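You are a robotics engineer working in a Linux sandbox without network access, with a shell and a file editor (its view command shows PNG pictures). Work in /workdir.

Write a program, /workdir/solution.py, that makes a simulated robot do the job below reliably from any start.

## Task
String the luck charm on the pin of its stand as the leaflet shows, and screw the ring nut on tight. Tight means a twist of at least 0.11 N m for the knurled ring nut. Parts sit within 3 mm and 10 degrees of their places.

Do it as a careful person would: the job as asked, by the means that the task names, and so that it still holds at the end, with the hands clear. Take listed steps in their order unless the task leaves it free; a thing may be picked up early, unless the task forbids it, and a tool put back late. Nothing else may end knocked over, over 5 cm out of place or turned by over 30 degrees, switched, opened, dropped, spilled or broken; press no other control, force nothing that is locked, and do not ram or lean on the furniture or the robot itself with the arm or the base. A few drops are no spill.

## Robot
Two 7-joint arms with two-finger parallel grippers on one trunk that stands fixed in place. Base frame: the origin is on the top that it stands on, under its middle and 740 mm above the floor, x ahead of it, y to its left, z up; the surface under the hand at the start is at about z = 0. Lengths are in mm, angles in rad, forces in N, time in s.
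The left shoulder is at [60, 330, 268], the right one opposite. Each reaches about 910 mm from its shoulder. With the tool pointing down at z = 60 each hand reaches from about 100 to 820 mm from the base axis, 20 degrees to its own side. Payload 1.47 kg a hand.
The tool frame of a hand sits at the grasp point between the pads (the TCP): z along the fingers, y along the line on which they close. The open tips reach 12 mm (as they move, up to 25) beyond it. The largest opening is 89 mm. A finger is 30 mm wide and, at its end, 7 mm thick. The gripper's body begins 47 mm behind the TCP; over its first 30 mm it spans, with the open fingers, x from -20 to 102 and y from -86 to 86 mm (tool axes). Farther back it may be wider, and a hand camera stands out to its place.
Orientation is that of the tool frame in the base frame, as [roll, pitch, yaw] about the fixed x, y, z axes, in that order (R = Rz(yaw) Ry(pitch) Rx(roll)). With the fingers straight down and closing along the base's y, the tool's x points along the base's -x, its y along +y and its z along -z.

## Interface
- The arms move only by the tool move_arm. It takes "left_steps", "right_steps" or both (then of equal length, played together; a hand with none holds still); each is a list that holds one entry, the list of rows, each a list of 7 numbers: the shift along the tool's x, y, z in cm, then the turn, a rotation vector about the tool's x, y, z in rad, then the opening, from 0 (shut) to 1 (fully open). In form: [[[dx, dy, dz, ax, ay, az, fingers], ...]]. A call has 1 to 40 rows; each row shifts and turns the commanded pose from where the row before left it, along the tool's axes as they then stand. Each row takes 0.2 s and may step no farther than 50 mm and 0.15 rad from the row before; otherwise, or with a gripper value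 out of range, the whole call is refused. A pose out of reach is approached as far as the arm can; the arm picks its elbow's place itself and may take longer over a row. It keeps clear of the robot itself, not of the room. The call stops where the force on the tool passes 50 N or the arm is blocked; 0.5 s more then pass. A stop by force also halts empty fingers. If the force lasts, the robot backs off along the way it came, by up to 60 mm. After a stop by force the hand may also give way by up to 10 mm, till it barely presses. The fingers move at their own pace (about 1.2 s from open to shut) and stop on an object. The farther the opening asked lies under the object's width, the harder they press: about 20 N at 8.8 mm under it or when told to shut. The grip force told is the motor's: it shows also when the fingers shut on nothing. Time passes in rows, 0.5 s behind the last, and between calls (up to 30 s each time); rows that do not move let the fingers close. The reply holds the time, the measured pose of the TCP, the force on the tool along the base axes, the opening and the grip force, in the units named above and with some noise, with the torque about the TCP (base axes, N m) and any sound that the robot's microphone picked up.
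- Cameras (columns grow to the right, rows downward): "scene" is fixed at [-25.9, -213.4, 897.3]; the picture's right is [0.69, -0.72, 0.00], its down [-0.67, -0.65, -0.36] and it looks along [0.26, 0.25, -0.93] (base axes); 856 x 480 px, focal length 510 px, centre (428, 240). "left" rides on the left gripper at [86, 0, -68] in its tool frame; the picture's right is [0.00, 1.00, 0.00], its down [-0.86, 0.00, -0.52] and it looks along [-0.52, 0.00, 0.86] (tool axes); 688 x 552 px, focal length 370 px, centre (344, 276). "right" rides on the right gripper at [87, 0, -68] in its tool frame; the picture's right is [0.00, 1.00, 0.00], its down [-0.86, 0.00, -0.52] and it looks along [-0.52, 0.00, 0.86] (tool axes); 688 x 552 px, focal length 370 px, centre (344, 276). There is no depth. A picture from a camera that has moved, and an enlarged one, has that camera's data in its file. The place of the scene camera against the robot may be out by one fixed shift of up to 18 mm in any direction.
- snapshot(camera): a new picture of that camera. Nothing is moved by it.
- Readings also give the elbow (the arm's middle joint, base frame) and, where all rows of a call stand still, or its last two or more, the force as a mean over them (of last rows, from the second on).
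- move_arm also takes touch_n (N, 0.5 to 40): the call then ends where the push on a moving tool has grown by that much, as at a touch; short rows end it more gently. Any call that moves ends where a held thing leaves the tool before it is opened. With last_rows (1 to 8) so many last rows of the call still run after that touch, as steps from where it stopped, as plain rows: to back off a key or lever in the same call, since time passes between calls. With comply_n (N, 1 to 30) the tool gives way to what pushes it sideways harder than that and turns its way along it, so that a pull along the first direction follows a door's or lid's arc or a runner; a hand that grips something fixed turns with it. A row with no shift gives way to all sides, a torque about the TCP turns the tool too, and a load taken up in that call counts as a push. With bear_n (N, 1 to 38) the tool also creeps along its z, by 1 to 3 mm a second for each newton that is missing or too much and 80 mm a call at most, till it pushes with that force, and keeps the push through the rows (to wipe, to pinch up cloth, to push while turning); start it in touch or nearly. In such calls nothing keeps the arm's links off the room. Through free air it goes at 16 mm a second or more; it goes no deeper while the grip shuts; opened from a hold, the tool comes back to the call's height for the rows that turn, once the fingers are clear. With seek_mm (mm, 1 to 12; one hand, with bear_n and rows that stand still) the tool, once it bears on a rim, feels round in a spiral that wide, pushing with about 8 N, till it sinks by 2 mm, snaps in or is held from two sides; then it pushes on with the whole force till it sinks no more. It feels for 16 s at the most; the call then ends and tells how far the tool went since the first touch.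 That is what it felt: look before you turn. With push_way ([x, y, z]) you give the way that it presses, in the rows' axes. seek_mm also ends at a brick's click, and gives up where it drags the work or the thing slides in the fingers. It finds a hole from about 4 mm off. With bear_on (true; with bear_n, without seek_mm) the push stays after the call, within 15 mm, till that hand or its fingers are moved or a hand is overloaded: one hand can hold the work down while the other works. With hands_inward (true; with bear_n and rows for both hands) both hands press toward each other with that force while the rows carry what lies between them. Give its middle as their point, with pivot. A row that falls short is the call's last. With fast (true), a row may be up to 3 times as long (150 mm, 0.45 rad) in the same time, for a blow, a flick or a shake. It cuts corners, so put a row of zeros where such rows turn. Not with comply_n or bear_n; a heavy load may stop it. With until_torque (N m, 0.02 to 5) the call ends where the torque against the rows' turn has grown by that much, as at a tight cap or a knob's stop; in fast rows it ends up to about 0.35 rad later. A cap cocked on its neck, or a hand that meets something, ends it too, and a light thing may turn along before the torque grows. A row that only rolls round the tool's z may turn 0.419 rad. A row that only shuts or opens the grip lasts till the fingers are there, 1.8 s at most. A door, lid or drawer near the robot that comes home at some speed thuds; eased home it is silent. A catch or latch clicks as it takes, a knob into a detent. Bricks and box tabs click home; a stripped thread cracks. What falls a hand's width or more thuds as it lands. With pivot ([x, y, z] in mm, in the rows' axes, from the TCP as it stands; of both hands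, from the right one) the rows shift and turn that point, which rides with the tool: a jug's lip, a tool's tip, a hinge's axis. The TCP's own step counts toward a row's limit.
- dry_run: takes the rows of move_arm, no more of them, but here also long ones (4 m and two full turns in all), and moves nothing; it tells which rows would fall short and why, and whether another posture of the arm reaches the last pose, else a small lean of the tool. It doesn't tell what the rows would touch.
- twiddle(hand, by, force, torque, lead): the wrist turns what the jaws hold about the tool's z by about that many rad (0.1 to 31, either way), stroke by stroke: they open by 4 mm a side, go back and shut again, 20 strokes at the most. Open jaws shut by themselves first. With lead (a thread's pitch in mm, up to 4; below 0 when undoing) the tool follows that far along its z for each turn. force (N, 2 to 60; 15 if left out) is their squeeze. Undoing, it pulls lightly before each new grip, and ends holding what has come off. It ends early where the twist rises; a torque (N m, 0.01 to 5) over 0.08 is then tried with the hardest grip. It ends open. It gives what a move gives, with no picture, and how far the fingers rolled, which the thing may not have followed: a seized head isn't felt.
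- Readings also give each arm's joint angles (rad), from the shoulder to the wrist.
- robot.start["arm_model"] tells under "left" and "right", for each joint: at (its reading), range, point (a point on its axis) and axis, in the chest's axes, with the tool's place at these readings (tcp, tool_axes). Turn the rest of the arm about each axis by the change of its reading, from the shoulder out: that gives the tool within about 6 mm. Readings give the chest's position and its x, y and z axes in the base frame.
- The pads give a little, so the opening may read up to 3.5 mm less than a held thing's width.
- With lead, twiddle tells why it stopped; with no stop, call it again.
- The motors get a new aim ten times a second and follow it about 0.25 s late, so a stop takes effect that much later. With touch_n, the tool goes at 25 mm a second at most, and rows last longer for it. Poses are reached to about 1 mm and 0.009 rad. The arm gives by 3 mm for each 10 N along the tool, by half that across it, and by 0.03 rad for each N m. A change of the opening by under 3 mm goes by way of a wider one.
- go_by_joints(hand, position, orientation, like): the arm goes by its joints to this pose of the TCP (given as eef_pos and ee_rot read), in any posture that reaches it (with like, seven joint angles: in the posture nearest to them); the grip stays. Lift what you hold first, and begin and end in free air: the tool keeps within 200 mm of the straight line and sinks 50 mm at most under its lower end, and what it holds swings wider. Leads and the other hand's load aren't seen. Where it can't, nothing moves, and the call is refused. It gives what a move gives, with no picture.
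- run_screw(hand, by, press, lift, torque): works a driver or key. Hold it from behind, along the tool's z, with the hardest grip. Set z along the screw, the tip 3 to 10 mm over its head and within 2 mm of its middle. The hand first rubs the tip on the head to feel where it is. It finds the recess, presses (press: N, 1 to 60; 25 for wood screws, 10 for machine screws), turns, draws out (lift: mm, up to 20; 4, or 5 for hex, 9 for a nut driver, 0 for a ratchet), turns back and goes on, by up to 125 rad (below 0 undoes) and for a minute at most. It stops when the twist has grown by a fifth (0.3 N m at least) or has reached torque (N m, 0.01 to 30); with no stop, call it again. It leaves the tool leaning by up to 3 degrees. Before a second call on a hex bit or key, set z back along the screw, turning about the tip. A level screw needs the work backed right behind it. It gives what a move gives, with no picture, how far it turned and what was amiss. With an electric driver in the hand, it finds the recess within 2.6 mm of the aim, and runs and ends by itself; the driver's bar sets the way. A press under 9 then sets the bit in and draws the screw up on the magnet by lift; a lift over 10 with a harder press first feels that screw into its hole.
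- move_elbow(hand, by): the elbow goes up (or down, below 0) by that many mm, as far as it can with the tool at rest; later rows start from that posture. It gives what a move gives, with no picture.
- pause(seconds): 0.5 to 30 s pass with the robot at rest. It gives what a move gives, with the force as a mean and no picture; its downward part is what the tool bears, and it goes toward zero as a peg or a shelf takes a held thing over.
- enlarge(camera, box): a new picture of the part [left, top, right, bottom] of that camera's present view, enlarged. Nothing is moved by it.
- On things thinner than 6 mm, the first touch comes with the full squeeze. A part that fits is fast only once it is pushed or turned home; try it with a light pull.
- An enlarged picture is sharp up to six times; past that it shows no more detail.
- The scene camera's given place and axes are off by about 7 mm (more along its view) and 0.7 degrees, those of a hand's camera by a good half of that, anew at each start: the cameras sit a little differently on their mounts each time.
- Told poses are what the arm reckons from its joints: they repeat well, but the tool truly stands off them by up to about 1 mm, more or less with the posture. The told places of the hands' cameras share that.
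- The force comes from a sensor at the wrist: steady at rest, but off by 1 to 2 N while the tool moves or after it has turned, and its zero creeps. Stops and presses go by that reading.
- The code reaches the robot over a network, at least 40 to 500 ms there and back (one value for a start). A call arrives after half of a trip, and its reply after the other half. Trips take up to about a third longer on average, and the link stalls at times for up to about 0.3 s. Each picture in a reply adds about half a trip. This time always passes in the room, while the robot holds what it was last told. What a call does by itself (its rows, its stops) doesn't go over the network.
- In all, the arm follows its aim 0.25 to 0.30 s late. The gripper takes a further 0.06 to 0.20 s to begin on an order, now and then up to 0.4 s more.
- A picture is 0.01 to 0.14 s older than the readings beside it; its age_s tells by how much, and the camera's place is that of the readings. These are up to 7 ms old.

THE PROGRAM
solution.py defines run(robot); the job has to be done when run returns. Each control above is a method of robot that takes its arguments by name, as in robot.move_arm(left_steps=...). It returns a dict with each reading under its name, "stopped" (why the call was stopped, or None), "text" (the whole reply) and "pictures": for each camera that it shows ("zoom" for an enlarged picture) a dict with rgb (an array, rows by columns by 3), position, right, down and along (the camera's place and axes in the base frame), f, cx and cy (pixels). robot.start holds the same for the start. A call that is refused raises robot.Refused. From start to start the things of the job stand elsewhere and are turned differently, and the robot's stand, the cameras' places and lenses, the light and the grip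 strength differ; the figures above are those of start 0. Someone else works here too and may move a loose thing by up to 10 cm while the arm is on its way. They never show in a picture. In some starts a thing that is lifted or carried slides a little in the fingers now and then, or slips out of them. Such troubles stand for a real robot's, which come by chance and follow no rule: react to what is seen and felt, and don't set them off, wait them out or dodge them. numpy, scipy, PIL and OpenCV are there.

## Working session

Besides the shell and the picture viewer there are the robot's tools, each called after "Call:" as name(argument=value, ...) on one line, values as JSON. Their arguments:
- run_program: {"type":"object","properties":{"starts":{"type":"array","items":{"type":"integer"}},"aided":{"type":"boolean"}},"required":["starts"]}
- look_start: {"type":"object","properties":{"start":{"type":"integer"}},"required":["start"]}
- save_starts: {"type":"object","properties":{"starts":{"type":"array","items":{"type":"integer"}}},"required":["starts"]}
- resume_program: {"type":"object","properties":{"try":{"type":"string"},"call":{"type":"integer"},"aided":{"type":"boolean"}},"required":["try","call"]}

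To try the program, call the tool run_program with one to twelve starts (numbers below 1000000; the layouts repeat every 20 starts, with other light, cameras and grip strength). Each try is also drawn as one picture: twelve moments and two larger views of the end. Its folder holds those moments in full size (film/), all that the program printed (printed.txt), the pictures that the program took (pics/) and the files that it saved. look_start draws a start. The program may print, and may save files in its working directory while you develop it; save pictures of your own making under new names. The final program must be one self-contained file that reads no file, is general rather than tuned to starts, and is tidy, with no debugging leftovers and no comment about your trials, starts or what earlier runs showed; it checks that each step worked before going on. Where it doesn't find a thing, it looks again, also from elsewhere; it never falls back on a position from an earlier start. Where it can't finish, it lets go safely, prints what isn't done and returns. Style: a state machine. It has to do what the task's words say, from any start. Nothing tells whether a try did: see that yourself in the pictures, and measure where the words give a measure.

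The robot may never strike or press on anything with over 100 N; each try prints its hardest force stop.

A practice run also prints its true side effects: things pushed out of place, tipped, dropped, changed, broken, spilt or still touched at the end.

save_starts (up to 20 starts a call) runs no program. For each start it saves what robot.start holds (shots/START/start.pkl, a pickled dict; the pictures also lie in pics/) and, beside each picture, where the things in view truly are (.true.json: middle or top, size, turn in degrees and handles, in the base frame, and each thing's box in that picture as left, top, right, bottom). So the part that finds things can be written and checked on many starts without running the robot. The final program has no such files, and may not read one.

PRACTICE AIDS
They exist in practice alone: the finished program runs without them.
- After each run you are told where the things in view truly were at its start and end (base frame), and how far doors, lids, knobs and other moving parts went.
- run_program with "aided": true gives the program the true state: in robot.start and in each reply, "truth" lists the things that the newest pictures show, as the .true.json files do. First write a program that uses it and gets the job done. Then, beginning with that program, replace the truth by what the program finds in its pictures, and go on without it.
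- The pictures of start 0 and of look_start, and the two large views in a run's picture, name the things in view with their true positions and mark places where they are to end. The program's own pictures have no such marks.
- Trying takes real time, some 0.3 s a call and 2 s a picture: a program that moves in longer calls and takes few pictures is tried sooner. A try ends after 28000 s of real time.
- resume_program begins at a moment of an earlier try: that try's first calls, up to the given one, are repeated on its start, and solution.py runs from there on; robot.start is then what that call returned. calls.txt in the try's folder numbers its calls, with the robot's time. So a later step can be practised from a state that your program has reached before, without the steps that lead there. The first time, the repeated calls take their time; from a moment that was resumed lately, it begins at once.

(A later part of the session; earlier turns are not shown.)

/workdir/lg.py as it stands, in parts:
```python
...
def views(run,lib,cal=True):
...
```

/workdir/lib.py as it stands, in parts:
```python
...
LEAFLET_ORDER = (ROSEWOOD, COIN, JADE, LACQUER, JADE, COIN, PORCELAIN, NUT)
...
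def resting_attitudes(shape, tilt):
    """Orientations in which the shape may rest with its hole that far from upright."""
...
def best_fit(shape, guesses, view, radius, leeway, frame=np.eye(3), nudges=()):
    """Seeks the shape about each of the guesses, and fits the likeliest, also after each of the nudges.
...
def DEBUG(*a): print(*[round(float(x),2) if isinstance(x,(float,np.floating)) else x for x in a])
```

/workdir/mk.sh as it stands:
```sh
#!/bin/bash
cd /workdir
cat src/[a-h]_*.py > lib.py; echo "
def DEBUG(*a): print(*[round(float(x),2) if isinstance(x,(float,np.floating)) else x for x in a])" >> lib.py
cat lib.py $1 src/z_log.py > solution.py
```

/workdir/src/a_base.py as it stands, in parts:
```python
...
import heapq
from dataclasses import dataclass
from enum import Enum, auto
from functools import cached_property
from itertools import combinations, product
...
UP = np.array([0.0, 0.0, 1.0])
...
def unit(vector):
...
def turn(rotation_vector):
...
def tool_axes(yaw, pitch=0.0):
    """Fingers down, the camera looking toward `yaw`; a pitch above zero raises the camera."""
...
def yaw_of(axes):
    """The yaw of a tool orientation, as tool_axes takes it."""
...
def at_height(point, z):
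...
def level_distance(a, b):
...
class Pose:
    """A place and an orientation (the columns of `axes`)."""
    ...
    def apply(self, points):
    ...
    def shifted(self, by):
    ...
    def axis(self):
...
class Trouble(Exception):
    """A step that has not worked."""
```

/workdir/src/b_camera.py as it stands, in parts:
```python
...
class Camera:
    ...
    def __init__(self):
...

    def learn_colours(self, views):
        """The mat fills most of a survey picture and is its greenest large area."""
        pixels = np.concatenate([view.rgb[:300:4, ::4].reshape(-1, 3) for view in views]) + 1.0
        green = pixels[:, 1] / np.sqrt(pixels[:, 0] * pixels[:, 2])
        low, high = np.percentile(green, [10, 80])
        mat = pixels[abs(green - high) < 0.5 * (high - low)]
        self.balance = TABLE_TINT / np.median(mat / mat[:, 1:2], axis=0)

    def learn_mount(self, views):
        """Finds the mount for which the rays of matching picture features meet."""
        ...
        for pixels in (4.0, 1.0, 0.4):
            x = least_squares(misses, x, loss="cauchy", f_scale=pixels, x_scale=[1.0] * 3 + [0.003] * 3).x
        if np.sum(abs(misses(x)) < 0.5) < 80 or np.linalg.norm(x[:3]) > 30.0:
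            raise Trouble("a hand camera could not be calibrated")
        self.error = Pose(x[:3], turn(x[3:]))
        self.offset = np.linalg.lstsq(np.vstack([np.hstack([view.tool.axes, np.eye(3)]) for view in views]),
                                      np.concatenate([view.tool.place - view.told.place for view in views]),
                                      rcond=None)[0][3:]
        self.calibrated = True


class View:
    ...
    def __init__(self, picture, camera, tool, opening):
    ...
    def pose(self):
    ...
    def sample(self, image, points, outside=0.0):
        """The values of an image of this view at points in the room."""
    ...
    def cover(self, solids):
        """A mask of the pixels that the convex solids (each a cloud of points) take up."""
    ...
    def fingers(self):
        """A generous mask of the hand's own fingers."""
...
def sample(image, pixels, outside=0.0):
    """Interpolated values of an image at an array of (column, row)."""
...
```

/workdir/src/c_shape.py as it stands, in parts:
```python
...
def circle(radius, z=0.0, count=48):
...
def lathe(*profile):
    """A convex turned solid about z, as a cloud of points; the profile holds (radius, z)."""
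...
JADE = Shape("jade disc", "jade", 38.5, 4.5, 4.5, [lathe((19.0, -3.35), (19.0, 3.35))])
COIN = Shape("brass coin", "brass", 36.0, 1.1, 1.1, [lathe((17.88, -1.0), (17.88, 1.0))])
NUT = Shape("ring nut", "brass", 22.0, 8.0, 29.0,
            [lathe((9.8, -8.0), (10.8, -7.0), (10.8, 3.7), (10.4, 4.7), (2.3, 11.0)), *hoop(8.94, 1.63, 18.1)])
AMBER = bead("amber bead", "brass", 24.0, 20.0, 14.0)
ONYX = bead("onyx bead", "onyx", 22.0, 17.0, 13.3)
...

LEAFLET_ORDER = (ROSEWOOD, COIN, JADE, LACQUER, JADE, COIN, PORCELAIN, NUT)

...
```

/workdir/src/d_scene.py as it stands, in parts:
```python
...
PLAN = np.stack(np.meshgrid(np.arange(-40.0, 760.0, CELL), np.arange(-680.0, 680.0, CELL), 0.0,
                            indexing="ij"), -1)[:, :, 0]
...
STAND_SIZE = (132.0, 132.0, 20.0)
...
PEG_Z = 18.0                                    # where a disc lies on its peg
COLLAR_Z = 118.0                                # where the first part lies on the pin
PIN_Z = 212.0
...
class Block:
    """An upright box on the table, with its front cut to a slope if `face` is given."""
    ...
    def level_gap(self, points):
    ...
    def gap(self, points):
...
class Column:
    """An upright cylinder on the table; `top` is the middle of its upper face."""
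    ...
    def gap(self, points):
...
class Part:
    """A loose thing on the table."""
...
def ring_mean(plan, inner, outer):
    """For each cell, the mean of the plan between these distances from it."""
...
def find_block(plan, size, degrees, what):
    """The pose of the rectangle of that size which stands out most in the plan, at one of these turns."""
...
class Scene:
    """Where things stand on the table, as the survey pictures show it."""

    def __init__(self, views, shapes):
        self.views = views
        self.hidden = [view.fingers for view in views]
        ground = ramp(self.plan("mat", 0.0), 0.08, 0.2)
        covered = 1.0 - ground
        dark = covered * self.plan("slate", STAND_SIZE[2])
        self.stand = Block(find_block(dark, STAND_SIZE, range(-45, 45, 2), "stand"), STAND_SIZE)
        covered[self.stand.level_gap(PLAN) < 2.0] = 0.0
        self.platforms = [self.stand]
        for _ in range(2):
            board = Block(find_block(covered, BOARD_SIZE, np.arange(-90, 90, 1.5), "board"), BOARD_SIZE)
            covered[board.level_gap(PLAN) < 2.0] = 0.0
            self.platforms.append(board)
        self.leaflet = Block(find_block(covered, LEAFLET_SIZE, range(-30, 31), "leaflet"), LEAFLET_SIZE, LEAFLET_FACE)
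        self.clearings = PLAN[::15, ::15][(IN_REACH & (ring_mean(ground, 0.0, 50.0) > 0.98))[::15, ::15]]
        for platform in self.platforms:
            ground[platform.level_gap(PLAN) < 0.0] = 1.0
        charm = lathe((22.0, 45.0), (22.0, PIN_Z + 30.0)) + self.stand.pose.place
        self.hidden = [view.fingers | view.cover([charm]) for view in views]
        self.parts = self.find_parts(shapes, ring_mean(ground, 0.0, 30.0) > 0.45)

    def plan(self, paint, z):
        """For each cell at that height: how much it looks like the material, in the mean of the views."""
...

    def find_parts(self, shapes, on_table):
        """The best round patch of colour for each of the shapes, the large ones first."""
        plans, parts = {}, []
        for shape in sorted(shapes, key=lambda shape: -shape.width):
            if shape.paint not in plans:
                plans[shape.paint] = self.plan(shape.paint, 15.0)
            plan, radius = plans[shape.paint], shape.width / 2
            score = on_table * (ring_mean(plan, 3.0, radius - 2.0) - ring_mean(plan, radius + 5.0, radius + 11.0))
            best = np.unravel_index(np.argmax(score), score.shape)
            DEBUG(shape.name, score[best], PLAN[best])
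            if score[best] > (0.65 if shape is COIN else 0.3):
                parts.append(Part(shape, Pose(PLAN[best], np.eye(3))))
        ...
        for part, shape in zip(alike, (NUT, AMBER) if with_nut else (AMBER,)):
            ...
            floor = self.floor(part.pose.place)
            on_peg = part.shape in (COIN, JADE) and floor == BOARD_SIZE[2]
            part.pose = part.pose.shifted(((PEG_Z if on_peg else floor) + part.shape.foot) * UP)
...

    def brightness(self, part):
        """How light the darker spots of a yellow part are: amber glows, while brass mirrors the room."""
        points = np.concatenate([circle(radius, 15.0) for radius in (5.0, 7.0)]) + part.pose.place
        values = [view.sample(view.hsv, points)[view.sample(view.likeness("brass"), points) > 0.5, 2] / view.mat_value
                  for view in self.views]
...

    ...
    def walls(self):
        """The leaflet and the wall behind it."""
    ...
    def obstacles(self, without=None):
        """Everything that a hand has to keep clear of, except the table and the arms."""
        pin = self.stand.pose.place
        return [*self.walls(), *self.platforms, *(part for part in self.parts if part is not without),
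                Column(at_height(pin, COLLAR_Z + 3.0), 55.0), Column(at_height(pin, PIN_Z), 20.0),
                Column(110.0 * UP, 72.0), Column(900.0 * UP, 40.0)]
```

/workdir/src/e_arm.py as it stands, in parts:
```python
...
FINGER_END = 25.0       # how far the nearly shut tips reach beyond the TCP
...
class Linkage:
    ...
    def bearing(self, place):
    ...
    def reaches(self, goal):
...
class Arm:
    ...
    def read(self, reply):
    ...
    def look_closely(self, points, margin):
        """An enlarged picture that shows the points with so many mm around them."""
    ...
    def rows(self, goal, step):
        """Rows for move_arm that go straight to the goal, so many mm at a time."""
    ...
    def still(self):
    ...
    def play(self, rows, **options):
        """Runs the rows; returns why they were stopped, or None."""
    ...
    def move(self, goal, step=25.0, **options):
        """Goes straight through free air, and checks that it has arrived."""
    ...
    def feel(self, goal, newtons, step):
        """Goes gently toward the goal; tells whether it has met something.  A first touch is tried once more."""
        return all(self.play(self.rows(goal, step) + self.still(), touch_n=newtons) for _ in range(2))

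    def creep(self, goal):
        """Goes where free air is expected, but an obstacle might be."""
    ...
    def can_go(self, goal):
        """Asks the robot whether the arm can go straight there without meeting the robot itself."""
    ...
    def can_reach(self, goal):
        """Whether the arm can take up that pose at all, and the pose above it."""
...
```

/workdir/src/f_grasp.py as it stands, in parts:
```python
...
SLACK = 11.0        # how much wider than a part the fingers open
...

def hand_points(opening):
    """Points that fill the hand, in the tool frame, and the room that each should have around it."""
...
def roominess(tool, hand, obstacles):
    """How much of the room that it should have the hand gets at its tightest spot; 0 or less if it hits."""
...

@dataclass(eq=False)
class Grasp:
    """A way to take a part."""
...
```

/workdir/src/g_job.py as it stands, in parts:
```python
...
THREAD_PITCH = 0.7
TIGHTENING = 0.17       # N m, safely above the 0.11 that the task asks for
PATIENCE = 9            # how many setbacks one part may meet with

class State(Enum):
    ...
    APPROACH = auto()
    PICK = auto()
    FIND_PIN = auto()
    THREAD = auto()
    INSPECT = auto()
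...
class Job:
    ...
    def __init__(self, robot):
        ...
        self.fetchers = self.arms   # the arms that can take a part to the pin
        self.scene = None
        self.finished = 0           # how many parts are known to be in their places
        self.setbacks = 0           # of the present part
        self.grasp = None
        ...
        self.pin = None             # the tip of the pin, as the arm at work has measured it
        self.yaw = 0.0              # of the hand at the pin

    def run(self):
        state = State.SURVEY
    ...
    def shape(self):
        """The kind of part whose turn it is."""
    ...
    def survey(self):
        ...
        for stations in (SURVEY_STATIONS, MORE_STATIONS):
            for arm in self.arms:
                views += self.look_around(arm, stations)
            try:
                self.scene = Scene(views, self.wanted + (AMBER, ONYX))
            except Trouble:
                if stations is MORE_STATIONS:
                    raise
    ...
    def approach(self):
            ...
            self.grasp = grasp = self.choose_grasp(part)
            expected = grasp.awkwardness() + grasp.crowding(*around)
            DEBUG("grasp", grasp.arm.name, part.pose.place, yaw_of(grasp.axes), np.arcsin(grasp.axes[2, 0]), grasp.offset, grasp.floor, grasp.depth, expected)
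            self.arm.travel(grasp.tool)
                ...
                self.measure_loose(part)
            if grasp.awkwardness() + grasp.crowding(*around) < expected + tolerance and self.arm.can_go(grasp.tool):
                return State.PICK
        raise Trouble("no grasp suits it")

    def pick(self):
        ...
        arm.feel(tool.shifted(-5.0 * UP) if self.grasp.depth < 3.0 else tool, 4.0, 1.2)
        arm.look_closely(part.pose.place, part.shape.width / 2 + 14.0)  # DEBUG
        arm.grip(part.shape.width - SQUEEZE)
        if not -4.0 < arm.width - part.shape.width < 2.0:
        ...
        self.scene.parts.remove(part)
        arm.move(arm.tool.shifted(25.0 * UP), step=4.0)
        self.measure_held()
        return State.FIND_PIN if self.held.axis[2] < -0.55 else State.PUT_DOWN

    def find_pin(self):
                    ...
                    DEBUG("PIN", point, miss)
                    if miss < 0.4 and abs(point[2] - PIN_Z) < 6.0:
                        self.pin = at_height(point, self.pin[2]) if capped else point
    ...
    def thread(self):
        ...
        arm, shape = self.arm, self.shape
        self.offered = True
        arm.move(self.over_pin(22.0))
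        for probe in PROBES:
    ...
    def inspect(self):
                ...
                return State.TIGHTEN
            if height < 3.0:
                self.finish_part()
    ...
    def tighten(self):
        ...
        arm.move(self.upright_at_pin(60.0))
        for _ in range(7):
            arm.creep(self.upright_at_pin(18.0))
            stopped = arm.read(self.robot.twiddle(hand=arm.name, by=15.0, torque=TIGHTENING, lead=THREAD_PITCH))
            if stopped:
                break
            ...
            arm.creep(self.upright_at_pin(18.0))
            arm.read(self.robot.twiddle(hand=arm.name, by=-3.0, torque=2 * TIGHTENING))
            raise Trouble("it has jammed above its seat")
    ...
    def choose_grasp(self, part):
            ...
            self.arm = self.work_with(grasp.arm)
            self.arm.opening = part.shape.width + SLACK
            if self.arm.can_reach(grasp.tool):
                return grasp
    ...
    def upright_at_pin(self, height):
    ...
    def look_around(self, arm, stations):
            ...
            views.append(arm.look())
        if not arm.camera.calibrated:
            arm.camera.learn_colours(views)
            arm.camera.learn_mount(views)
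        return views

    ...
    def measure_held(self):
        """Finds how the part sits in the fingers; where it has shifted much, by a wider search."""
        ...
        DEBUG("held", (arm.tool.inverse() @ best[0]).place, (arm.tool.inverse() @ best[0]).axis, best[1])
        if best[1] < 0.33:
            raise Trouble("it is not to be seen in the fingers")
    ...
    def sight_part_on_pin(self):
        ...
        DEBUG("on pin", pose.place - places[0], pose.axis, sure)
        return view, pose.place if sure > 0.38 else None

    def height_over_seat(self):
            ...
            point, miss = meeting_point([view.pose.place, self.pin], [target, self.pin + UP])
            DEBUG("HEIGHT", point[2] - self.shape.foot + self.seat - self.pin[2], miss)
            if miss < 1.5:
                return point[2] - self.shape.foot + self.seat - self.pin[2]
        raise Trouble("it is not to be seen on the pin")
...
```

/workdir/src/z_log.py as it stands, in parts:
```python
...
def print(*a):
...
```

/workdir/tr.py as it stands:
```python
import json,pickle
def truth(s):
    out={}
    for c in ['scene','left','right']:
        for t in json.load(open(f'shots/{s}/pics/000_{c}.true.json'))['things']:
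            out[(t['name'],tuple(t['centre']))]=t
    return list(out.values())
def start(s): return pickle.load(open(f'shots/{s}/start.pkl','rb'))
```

```bash
cd /workdir && python3 - <<'E'
def sub(p,*pairs):
    s=open(p).read()
    for a,b in zip(pairs[::2],pairs[1::2]):
        assert s.count(a)==1,(p,a,s.count(a)); s=s.replace(a,b)
    open(p,'w').write(s)
open('ed.py','w').write('''def sub(p,*pairs):
    s=open(p).read()
    for a,b in zip(pairs[::2],pairs[1::2]):
        assert s.count(a)==1,(p,a,s.count(a)); s=s.replace(a,b)
    open(p,'w').write(s)
''')
sub('src/a_base.py','from dataclasses import dataclass\n','from dataclasses import dataclass, replace\n','import cached_property','import cached_property, lru_cache')
sub('src/d_scene.py',
'''    def __init__(self, views, shapes):
        self.views = views
''','''    def __init__(self, views, shapes, bare_pegs):
        self.views = views
        self.bare_pegs = bare_pegs
''',
'''Block(find_block(dark, STAND_SIZE, range(-45, 45, 2), "stand"), STAND_SIZE)''','''Block(self.turn_to_post(find_block(dark, STAND_SIZE, range(-45, 45, 2), "stand")), STAND_SIZE)''',
'''        for platform in self.platforms:
            ground[platform.level_gap(PLAN) < 0.0] = 1.0
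        charm = lathe((22.0, 45.0), (22.0, PIN_Z + 30.0)) + self.stand.pose.place
        self.hidden = [view.fingers | view.cover([charm]) for view in views]
        self.parts = self.find_parts(shapes, ring_mean(ground, 0.0, 30.0) > 0.45)
''','''        relief = np.max([platform.size[2] * (platform.level_gap(PLAN) < 0.0) for platform in self.platforms], axis=0)
        charm = [lathe((11.0, 28.0), (11.0, COLLAR_Z)), lathe((26.0, 90.0), (22.0, PIN_Z + 30.0))]
        self.hidden = [view.fingers | view.cover(map(self.stand.pose.apply, charm)) for view in views]
        self.parts = self.find_parts(shapes, relief, ring_mean(np.maximum(ground, relief > 0.0), 0.0, 30.0) > 0.35)
''',
'''    def find_parts(self, shapes, on_table):''','''    def turn_to_post(self, base):
        """The pose of the stand's square base, turned so that its y points to the dark post."""
        def darkness(pose):
            post = pose.apply([[0.0, 48.0, z] for z in range(25, 100, 5)])
            return np.nanmean([view.sample(np.where(view.fingers, np.nan, view.darkness), post, np.nan)
                               for view in self.views])

        return max((Pose(base.place, base.axes @ turn(i * np.pi / 2 * UP)) for i in range(4)), key=darkness)

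    def find_parts(self, shapes, relief, on_table):''',
'self.plan(shape.paint, 15.0)','self.plan(shape.paint, relief[..., None] + 8.0)',
'''        points = np.concatenate([circle(radius, 15.0) for radius in (5.0, 7.0)]) + part.pose.place
''','''        z = self.floor(part.pose.place) + 9.0
        points = np.concatenate([circle(radius, z) for radius in (5.0, 7.0)]) + part.pose.place
''',
'''        pin = self.stand.pose.place
        return [*self.walls(), *self.platforms, *(part for part in self.parts if part is not without),
                Column(at_height(pin, COLLAR_Z + 3.0), 55.0), Column(at_height(pin, PIN_Z), 20.0),
                Column(110.0 * UP, 72.0), Column(900.0 * UP, 40.0)]
''','''        stand = self.stand.pose
        return [*self.walls(), *self.platforms, *self.bare_pegs, *(part for part in self.parts if part is not without),
                Block(stand.shifted(23.0 * stand.axes[:, 1]), (22.0, 74.0, COLLAR_Z)),      # post and bracket
                Column(stand.apply([19.0, 0.0, COLLAR_Z]), 9.0),                            # thumbscrew
                Column(stand.apply(PIN_Z * UP), 20.0),                                      # charm
                Column(110.0 * UP, 72.0), Column(900.0 * UP, 40.0)]                         # camera mast
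''')
sub('src/e_arm.py',
'''        return all(self.play(self.rows(goal, step) + self.still(), touch_n=newtons) for _ in range(2))
''','''        force, way = self.force, unit(goal.place - self.tool.place + 1e-6)
        for _ in range(2):
            if not self.play(self.rows(goal, step) + self.still(), touch_n=newtons):
                return (force - self.force) @ way > 0.7 * newtons
        return True
''')
s=open('src/f_grasp.py').read()
s=s[:s.index('@dataclass(eq=False)\nclass Grasp')].replace('def hand_points','@lru_cache(maxsize=None)\ndef hand_points')+'''def standing_over(floor, obstacles):
    return [obstacle for obstacle in obstacles if not (isinstance(obstacle, Block) and obstacle.size[2] <= floor)]


@dataclass(eq=False)
class Grasp:
    """A way to take a part."""
    part: Part
    arm: Arm
    axes: np.ndarray    # of the tool
    offset: float       # how far along the tool's x the part sits
    floor: float        # the height that the fingertips stay above

    @property
    def opening(self):
        return self.part.shape.width + (SLACK if self.depth > 1.0 else SLACK / 2)

    @property
    def depth(self):
        """How far the tips get past the middle of the part, as the floor lets their lower corner go."""
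        rise, _, drop = self.axes[2]
        spare = self.part.pose.place[2] - self.floor - 1.8 - (15.0 * abs(rise) + self.offset * rise)
        return min(spare / -drop, 9.0, self.part.shape.foot + 6.0)

    @property
    def tool(self):
        return Pose(self.part.pose.place - self.axes @ [self.offset, 0.0, FINGER_END - self.depth], self.axes)

    def awkwardness(self):
        """A cost for slanting and off-centre holds, for reaching across, and for a poor hold."""
        place = self.part.pose.place
        roll = self.arm.side * (yaw_of(self.axes) - self.arm.linkage.bearing(place)) % (2 * np.pi)
        across = max(0.0, 30.0 - self.arm.side * place[1])
        return (abs(self.axes[2, 0]) + abs(self.offset / 12.0) ** 3 + (across / 150.0) ** 2 + 0.02 * abs(roll - 2.0)
                + self.weakness())

    def weakness(self):
        """A cost for a shallow hold, and for one in which the hole does not lie along the fingers."""
        hole = self.axes.T @ self.part.pose.axis
        lean = np.arccos(np.clip(-hole[2] if self.part.shape is NUT else abs(hole[2]), -1.0, 1.0))
        if abs(hole[1]) > 0.35 or self.depth < -0.5 - 0.4 * self.part.shape.foot:
            return np.inf
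        return lean + lean ** 2 + 3.0 * abs(hole[1]) + 0.2 * max(0.0, 6.0 - self.depth)

    def crowding(self, obstacles):
        """A cost for lack of room, and for fingertips that would shut across the edge of the floor."""
        room = roominess(self.tool, hand_points(self.opening), standing_over(self.floor, obstacles))
        tips = self.tool.apply([[0.0, side * self.opening / 2, FINGER_END] for side in (-1, 1)])
        edge = self.depth < 3.0 and any(block.level_gap(tips).max() > -3.0 for block in obstacles
                                        if isinstance(block, Block) and block.size[2] == self.floor)
        return 3.0 * (1.0 - room) ** 2 + 2.0 * edge if room > 0.0 else np.inf

    def resembles(self, other):
        return (self.arm is other.arm and level_distance(self.part.pose.place, other.part.pose.place) < 15.0
                and np.trace(self.axes.T @ other.axes) > 2.8)


class Touch(Grasp):
    """A way to set the shut fingertips on a disc, so as to draw it along: the last resort."""
    opening = 6.0

    @property
    def tool(self):
        spot = self.part.pose.place + self.part.shape.top * UP - self.offset * unit(at_height(self.axes[:, 0], 0.0))
        return Pose(spot - self.axes @ [-15.0 * np.sign(round(self.axes[2, 0], 3)), 0.0, FINGER_END], self.axes)

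    def weakness(self):
        return 4.0 if self.part.shape in DISCS else np.inf


def surroundings(part, scene, arms, within=200.0):
    """The obstacles near the part."""
    obstacles = scene.obstacles(without=part)
    for arm, (z, radius) in product(arms, ((15.0, 64.0), (340.0, 50.0))):
        obstacles.append(Column(at_height(arm.linkage.shoulder, z), radius))
    return [obstacle for obstacle in obstacles if obstacle.gap(part.pose.place) < within]


def plan_grasps(part, scene, arms, failed=(), dearest=12.0, pitches=np.arange(-8, 11) / 10):
    """Yields grasps that have room and are in reach, the best first; those like a failed one come later."""
    around = surroundings(part, scene, arms)
    floors = {min(scene.floor(part.pose.place, within), part.pose.place[2]) for within in (-15.0, 0.0, 45.0)}
    queue = []
    for turn_number, (arm, yaw, pitch) in enumerate(product(arms, np.arange(0, 360, 7.5), pitches)):
        axes = tool_axes(np.radians(yaw), pitch)
        for kind, offset, floor in product((Grasp, Touch), (-10, -7, -4, 0, 4, 7, 10), floors):
            grasp = kind(part, arm, axes, offset, floor)
            if grasp.weakness() < dearest:
                cost = grasp.awkwardness() + sum(map(grasp.resembles, failed))
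                queue.append((cost, len(queue), False, (turn_number, kind), grasp))
    heapq.heapify(queue)
    tried = set()
    while queue and queue[0][0] < dearest:
        cost, number, complete, family, grasp = heapq.heappop(queue)
        if family in tried:
            continue
        if not complete:
            heapq.heappush(queue, (cost + grasp.crowding(around), number, True, family, grasp))
            continue
        tried.add(family)
        if grasp.arm.linkage.reaches(grasp.tool):
            yield grasp


def plan_haul(touch, scene, arms):
    """The shortest free way along which the touched disc can be drawn to where it is easy to take."""
    part, hand = touch.part, hand_points(touch.opening)
    start, radius = part.pose.place, part.shape.width / 2
    around = standing_over(scene.floor(start, 0.0), surroundings(part, scene, arms, 400.0))
    gaps = np.minimum([obstacle.gap(start) - 1.0 for obstacle in around], radius)
    for distance, direction in product(range(30, 181, 15), circle(1.0, count=24)):
        ways = np.outer(np.linspace(5.0, distance, distance // 8), direction)
        floor = scene.floor(start + ways[-1], radius)
        goal = Part(part.shape, Pose(at_height(start + ways[-1], floor + part.shape.foot), np.eye(3)))
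        if (floor == scene.floor(goal.pose.place, -radius) and floor < start[2]
                and all(obstacle.gap(start + ways).min() >= gap for obstacle, gap in zip(around, gaps))
                and all(roominess(touch.tool.shifted(way), hand, around) > 0.0 for way in ways)
                and any(plan_grasps(goal, scene, arms, dearest=2.0, pitches=[0.0]))
                and touch.arm.can_reach(touch.tool.shifted(ways[-1]))):
            return ways[-1]
    raise Trouble("there is no way to draw it out")
'''
open('src/f_grasp.py','w').write(s)
sub('src/c_shape.py','LEAFLET_ORDER = ','DISCS = (COIN, JADE)\nLEAFLET_ORDER = ')
for p in ('src/d_scene.py','src/g_job.py'):
    s=open(p).read().replace('(COIN, JADE)','DISCS'); open(p,'w').write(s)
sub('src/g_job.py',
'''TIGHTENING = 0.17       # N m, safely above the 0.11 that the task asks for
PATIENCE = 9 ''','''# The twist (N m) for each bout of turning: safely above the 0.11 asked for, and less where a weak grip slips.
TWISTS = (0.155, 0.155, 0.155, 0.14, 0.125)
PATIENCE = 9 ''',
'''    PICK = auto()
''','''    PICK = auto()
    DRAW_OUT = auto()
''',
'''        self.scene = None
''','''        self.scene = None
        self.bare_pegs = []
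''',
'''        self.yaw = 0.0              # of the hand at the pin
''','''        self.yaw = 0.0              # of the hand at the pin
        self.bouts = 0              # of turning, since the nut was put on
''',
'''            try:
                self.scene = Scene(views, self.wanted + (AMBER, ONYX))
''','''            try:
                for arm in self.arms:
                    arm.camera.calibrate([view for view in views if view.camera is arm.camera])
                self.scene = Scene(views, self.wanted + (AMBER, ONYX), self.bare_pegs)
''',
'''        if not arm.camera.calibrated:
            arm.camera.learn_colours(views)
            arm.camera.learn_mount(views)
''','',
'expected = grasp.awkwardness() + grasp.crowding(*around)','expected = grasp.awkwardness() + grasp.crowding(around)',
'''grasp.crowding(*around) < expected + tolerance and self.arm.can_go(grasp.tool):
                return State.PICK
''','''grasp.crowding(around) < expected + tolerance and self.arm.can_go(grasp.tool):
                return State.DRAW_OUT if isinstance(grasp, Touch) else State.PICK
''',
'DEBUG("grasp", grasp.arm.name,','DEBUG("grasp", type(grasp).__name__[0] + grasp.arm.name,',
'''        arm.look_closely(part.pose.place, part.shape.width / 2 + 14.0)  # DEBUG
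''','''        if self.grasp.depth < 1.0 and part.shape is COIN:
            arm.play(arm.still() * 8, bear_n=12.0)      # else the pads hardly reach down to its rim
        arm.look_closely(part.pose.place, part.shape.width / 2 + 14.0)  # DEBUG
''',
'''        arm.move(arm.tool.shifted(25.0 * UP), step=4.0)
        self.measure_held()
        return State.FIND_PIN if self.held.axis[2] < -0.55 else State.PUT_DOWN
''','''        if abs(part.pose.place[2] - part.shape.foot - PEG_Z) < 0.5:
            self.bare_pegs.append(Column(at_height(part.pose.place, PEG_Z + 4.0), 7.0))
        arm.move(arm.tool.shifted(25.0 * UP), step=4.0)
        self.measure_held()
        return State.FIND_PIN if self.held.axis[2] < -0.55 else State.PUT_DOWN

    def draw_out(self):
        """The shut fingertips press on a disc that lies too tightly to be taken, and draw it into the open."""
        arm, part, tool = self.arm, self.grasp.part, self.grasp.tool
        way = plan_haul(self.grasp, self.scene, self.fetchers)
        DEBUG("HAUL", part.pose.place, way)
        arm.creep(tool.shifted(10.0 * UP))
        arm.feel(tool.shifted(-8.0 * UP), 4.0, 1.2)
        arm.move(arm.tool.shifted(-2.0 * UP), step=1.0)
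        arm.play(arm.rows(arm.tool.shifted(way), 4.0), touch_n=10.0)
        arm.move(arm.tool.shifted(20.0 * UP), step=5.0)
        raise Trouble("it had to be drawn into the open first")
''',
'''        self.offered = True
''','''        self.offered, self.bouts = True, 0
''',
'if height < 3.0:','if height < 4.5:',
'''        for _ in range(7):
            arm.creep(self.upright_at_pin(18.0))
            stopped = arm.read(self.robot.twiddle(hand=arm.name, by=15.0, torque=TIGHTENING, lead=THREAD_PITCH))
''','''        for twist in TWISTS[self.bouts:] or TWISTS[-1:]:
            self.bouts += 1
            arm.creep(self.upright_at_pin(18.0))
            stopped = arm.read(self.robot.twiddle(hand=arm.name, by=14.0, torque=twist, lead=THREAD_PITCH))
''',
'torque=2 * TIGHTENING','torque=2 * TWISTS[0]',
'self.arm.opening = part.shape.width + SLACK\n            if','self.arm.opening = grasp.opening\n            if',
'miss < 0.4 and','miss < 0.5 and',
)
sub('src/b_camera.py','''    def learn_colours(self, views):''','''    def calibrate(self, views):
        if not self.calibrated:
            self.learn_colours(views)
            self.learn_mount(views)
            self.calibrated = True

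    def learn_colours(self, views):''','''[0][3:]
        self.calibrated = True
''','''[0][3:]
''')
E
./mk.sh; cat t_plan.py; grep -n "on pin\|^HEIGHT" runs/011_start2[147]/out.txt | cut -d: -f3- | paste - - | head -30
```

```text
from lib import *
import lib,time
from tr import *
np.set_printoptions(precision=2,suppress=True,linewidth=200)
SH={'rosewood bead':ROSEWOOD,'lacquer bead':LACQUER,'porcelain bead':PORCELAIN,'large brass coin':COIN,'jade disc':JADE,'knurled ring nut':NUT,'amber bead':AMBER,'onyx bead':ONYX}
class R: pass
for i in range(20):
    r=R(); r.start=start(i); arms=[Arm(r,h) for h in('left','right')]; T=truth(i)
    if i==7: T.append(dict(name='rosewood bead',centre=[77,-17,9],yaw=0,foot_top_z=[0,18]))
    S=Scene.__new__(Scene); S.platforms=[]; S.parts=[]
    for t in T:
        P=Pose(at_height(t['centre'],0),turn(np.radians(t['yaw']+90)*UP))
        if 'leaflet' in t['name']: S.leaflet=Block(P,LEAFLET_SIZE,LEAFLET_FACE)
        elif 'stand' in t['name']: S.stand=Block(P,STAND_SIZE); S.platforms.append(S.stand)
        elif 'board' in t['name']: S.platforms.append(Block(P,BOARD_SIZE))
        else: sh=SH[t['name']]; S.parts.append(Part(sh,Pose(at_height(t['centre'],t['foot_top_z'][0]+sh.foot),np.eye(3))))
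    out=[]
    for p in S.parts:
        if p.shape in (AMBER,ONYX): continue
        t=time.time()
        try: g=next(plan_grasps(p,S,arms)); g.cost=g.awkwardness()+g.crowding(*surroundings(p,S,arms))
        except StopIteration as e: out.append(str(e)); continue
        if g.cost>0.3: out.append('%s %s y%.1f p%.1f o%d f%d d%.0f c%.1f'%(p.shape.name[:4],g.arm.name[0],yaw_of(g.axes),np.arcsin(g.axes[2,0]),g.offset,g.floor,g.depth,g.cost))
    print(i,round(time.time()-t,1),' | '.join(out))
on pin [0.53 0.08 0.11] [ 0. -0.  1.] 0.53	HEIGHT 0.02 0.27
on pin [-0.66  0.29  1.32] [-0.01 -0.    1.  ] 0.81	HEIGHT -0.52 0.04
on pin [-0.9   0.45  1.75] [-0.01  0.01  1.  ] 0.82	HEIGHT -0.54 0.12
on pin [ 0.84 -0.49  0.12] [0. 0. 1.] 0.39	HEIGHT -1.03 0.16
on pin [0.14 0.65 1.17] [ 0.   -0.01  1.  ] 0.72	HEIGHT 0.26 0.23
on pin [0.25 0.29 0.59] [ 0. -0.  1.] 0.85	HEIGHT 0.22 0.13
on pin [-0.67 -0.49  1.9 ] [ 0. -0.  1.] 0.64	HEIGHT 0.67 0.12
on pin [-0.07 -0.25  3.75] [0. 0. 1.] 0.8	HEIGHT 4.0 0.01
on pin [-0.35 -0.12 -0.54] [-0.  0.  1.] 0.83	HEIGHT -0.82 0.17
on pin [ 0.22 -0.42  0.42] [0.   0.01 1.  ] 0.67	HEIGHT -0.07 0.2
on pin [-0.21 -0.02  0.58] [0. 0. 1.] 0.76	HEIGHT 0.11 0.04
on pin [-1.72  0.7   2.21] [ 0.01 -0.    1.  ] 0.82	HEIGHT -1.06 0.6
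on pin [-0.43 -0.38  0.03] [0.01 0.01 1.  ] 0.49	HEIGHT -1.14 0.02
on pin [-1.06  0.45  0.93] [0.01 0.   1.  ] 0.7	HEIGHT -1.17 0.16
on pin [-0.35  0.45  0.61] [0.01 0.   1.  ] 0.82	HEIGHT -0.28 0.05
on pin [-0.86 -0.08  2.49] [-0. -0.  1.] 0.61	HEIGHT 1.09 0.08
on pin [-0.22  0.2   4.2 ] [-0.  0.  1.] 0.86	HEIGHT 3.75 0.07
on pin [-1.06 -0.48 -0.47] [ 0.01 -0.    1.  ] 0.86	HEIGHT 1.04 0.26
on pin [ 0.89 -0.43 -0.4 ] [-0.  0.  1.] 0.56	HEIGHT -1.3 0.4
on pin [0.04 0.34 1.45] [-0. -0.  1.] 0.92	HEIGHT 1.28 0.17
on pin [0.34 0.57 1.64] [ 0.   -0.01  1.  ] 0.8	HEIGHT 0.92 0.29
on pin [ 0.59 -0.61  0.28] [-0. -0.  1.] 0.48	HEIGHT -1.35 0.13
on pin [-0.43 -0.27  0.78] [-0.  0.  1.] 0.79	HEIGHT 0.85 0.25
on pin [ 0.26 -0.35  0.51] [-0.01 -0.    1.  ] 0.87	HEIGHT 0.8 0.18
on pin [ 0.72 -1.81  2.59] [0. 0. 1.] 0.61	HEIGHT -0.69 0.08
on pin [-0.41  0.28  4.43] [-0.    0.01  1.  ] 0.75	HEIGHT 3.66 0.02
on pin [ 0.55 -0.03 -0.27] [0.01 0.   1.  ] 0.89	HEIGHT -0.5 0.26
```

```bash
cd /workdir && sed -i 's/S.platforms=\[\]; /S.platforms=[]; S.bare_pegs=[]; /; s/crowding(\*surr/crowding(surr/; s/S.stand=Block(P,/S.stand=Block(Pose(P.place,turn(np.radians(t["yaw"])*UP)),/' t_plan.py && python3 t_plan.py; cat > t_on.py <<'E'
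import lg,lib,mont,cv2,numpy as np,glob,re,sys
from lib import *
for run in sorted(sum((glob.glob('runs/'+a+'*') for a in sys.argv[1:]),[])):
    txt=open(run+'/out.txt').read()
    if 'INSPECT' not in txt: continue
    L,A,V=lg.views(run[5:],lib); pins={}; pin=None
    for l in txt.split('\n'):
        if l.startswith('PIN'): pin=np.array(re.findall(r'-?[\d.]+',l)[:3],float)
        m=re.match(r'\s+#(\d+) enl',l)
        if m: pins[int(m[1])]=pin
    o=''
    for k,v in enumerate([v for v in V if v.tag.startswith('INSPECT')][:8]):
        o+=' |'
        for j in (k,k+1):
            if j>7: continue
            shape=LEAFLET_ORDER[j]; pin=pins[v.n]
            seat=10 if shape is NUT else PIN_Z - COLLAR_Z - sum(s.foot + s.top for s in LEAFLET_ORDER[:j])
            places = [pin + (shape.foot - depth) * UP for depth in np.arange(seat, 0.0, -7.0)]
            guesses = [Pose(place, axes) for place, axes in product(places, resting_attitudes(shape, 0.0))]
            o+=' '+shape.name[:2] if j==k else ' ~'
            for sh in (shape,replace(shape,bore=None))[:2 if shape.bore else 1]:
                pose, sure = best_fit(sh, guesses, v, 5.0, (2.0, 2.0, 3.0, 0.02, 0.02, 0.3))
                o+=' %d'%(sure*100)
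    print(run[5:],o)
E
python3 t_on.py 011
```

```text
0 0.5 porc l y1.8 p-0.4 o7 f0 d4 c1.6
1 3.7 bras r y-2.0 p-0.2 o0 f8 d6 c0.4 | ring r y-2.2 p-0.3 o7 f0 d4 c1.3
2 0.3 
3 0.5 
4 2.2 rose l y1.4 p-0.2 o4 f8 d5 c0.7 | ring l y0.8 p0.0 o0 f0 d6 c1.3
5 0.3 porc r y-0.9 p0.0 o-4 f0 d7 c1.0
6 0.4 
7 5.1 bras r y-2.5 p-0.3 o4 f8 d6 c0.7 | bras r y-2.5 p-0.4 o4 f8 d5 c1.1 | rose r y3.0 p-0.3 o-10 f0 d-0 c3.5
8 1.8 rose r y-1.2 p-0.3 o7 f0 d5 c1.1 | ring r y-1.7 p-0.2 o4 f0 d4 c0.9
9 0.3 rose l y3.1 p-0.3 o7 f0 d5 c1.1 | porc l y2.6 p-0.3 o7 f8 d4 c1.2
10 2.2 rose l y2.1 p-0.5 o10 f0 d5 c3.2 | lacq l y2.7 p-0.3 o0 f0 d7 c0.7 | bras r y-2.5 p-0.2 o-4 f8 d6 c0.7 | ring r y-0.0 p0.4 o-10 f0 d5 c1.8
11 0.3 
12 0.4 
13 0.4 rose l y-2.6 p-0.2 o0 f0 d4 c0.9 | bras r y-2.4 p-0.2 o0 f8 d6 c0.5 | bras r y-1.8 p-0.4 o4 f8 d5 c1.1 | porc r y-0.8 p0.0 o-7 f0 d7 c0.7
14 0.3 rose l y0.1 p0.2 o-4 f0 d5 c0.7 | bras r y-1.6 p-0.3 o0 f0 d7 c0.7
15 1.5 ring r y-2.6 p-0.2 o4 f0 d4 c0.9
16 1.5 porc l y2.1 p-0.2 o4 f8 d5 c0.8 | ring r y-1.0 p-0.2 o4 f8 d4 c0.9
17 0.4 
18 0.3 
19 0.6 ring r y-0.0 p-0.1 o4 f0 d5 c0.5
011_start20  | ro 53 59 ~ 10 | br 86 ~ 11 | ja 65 ~ 0 0 | la 45 47 ~ 7 | ja 69 ~ 11
011_start21  | ro 54 57 ~ 14 | br 81 ~ 0 | ja 81 ~ 0 0 | la 38 39 ~ 4 | ja 72 ~ 9 | br 85 ~ 0 0 | po 64 69 ~ 23 | ri 79
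011_start24  | ro 66 69 ~ 17 | br 76 ~ 0 | ja 82 ~ 0 0 | la 50 52 ~ 7 | ja 70 ~ 21 | br 82 ~ 0 0 | po 62 59 ~ 13 | ri 83
011_start27  | ro 54 54 ~ 6 | br 91 ~ 0 | ja 80 ~ 0 0 | la 47 51 ~ 10 | ja 79 ~ 13 | br 86 ~ 0 0 | po 61 54 ~ 12 | ri 75
011_start30  | ro 53 58 ~ 8 | br 77 ~ 0 | ja 77 ~ 0 0 | la 40 35 ~ 8 | ja 72 ~ 12 | br 81 ~ 0 0 | po 53 46 ~ 23 | ri 75
```

```bash
cd /workdir && python3 - <<'E'
from ed import sub
sub('src/g_job.py','''return view, pose.place if sure > 0.38 else None''','''return view, pose.place if sure > (0.25 if shape.bore else 0.4) else None''',
'''            DEBUG("HEIGHT", point[2] -''','''            DEBUG("HEIGHT", min(point[2], target[2]) -''',
'''return point[2] - self.shape.foot''','''return min(point[2], target[2]) - self.shape.foot''',
'if best[1] < 0.33:','if best[1] < 0.28:')
E
./mk.sh
```

```text
(no output)
```

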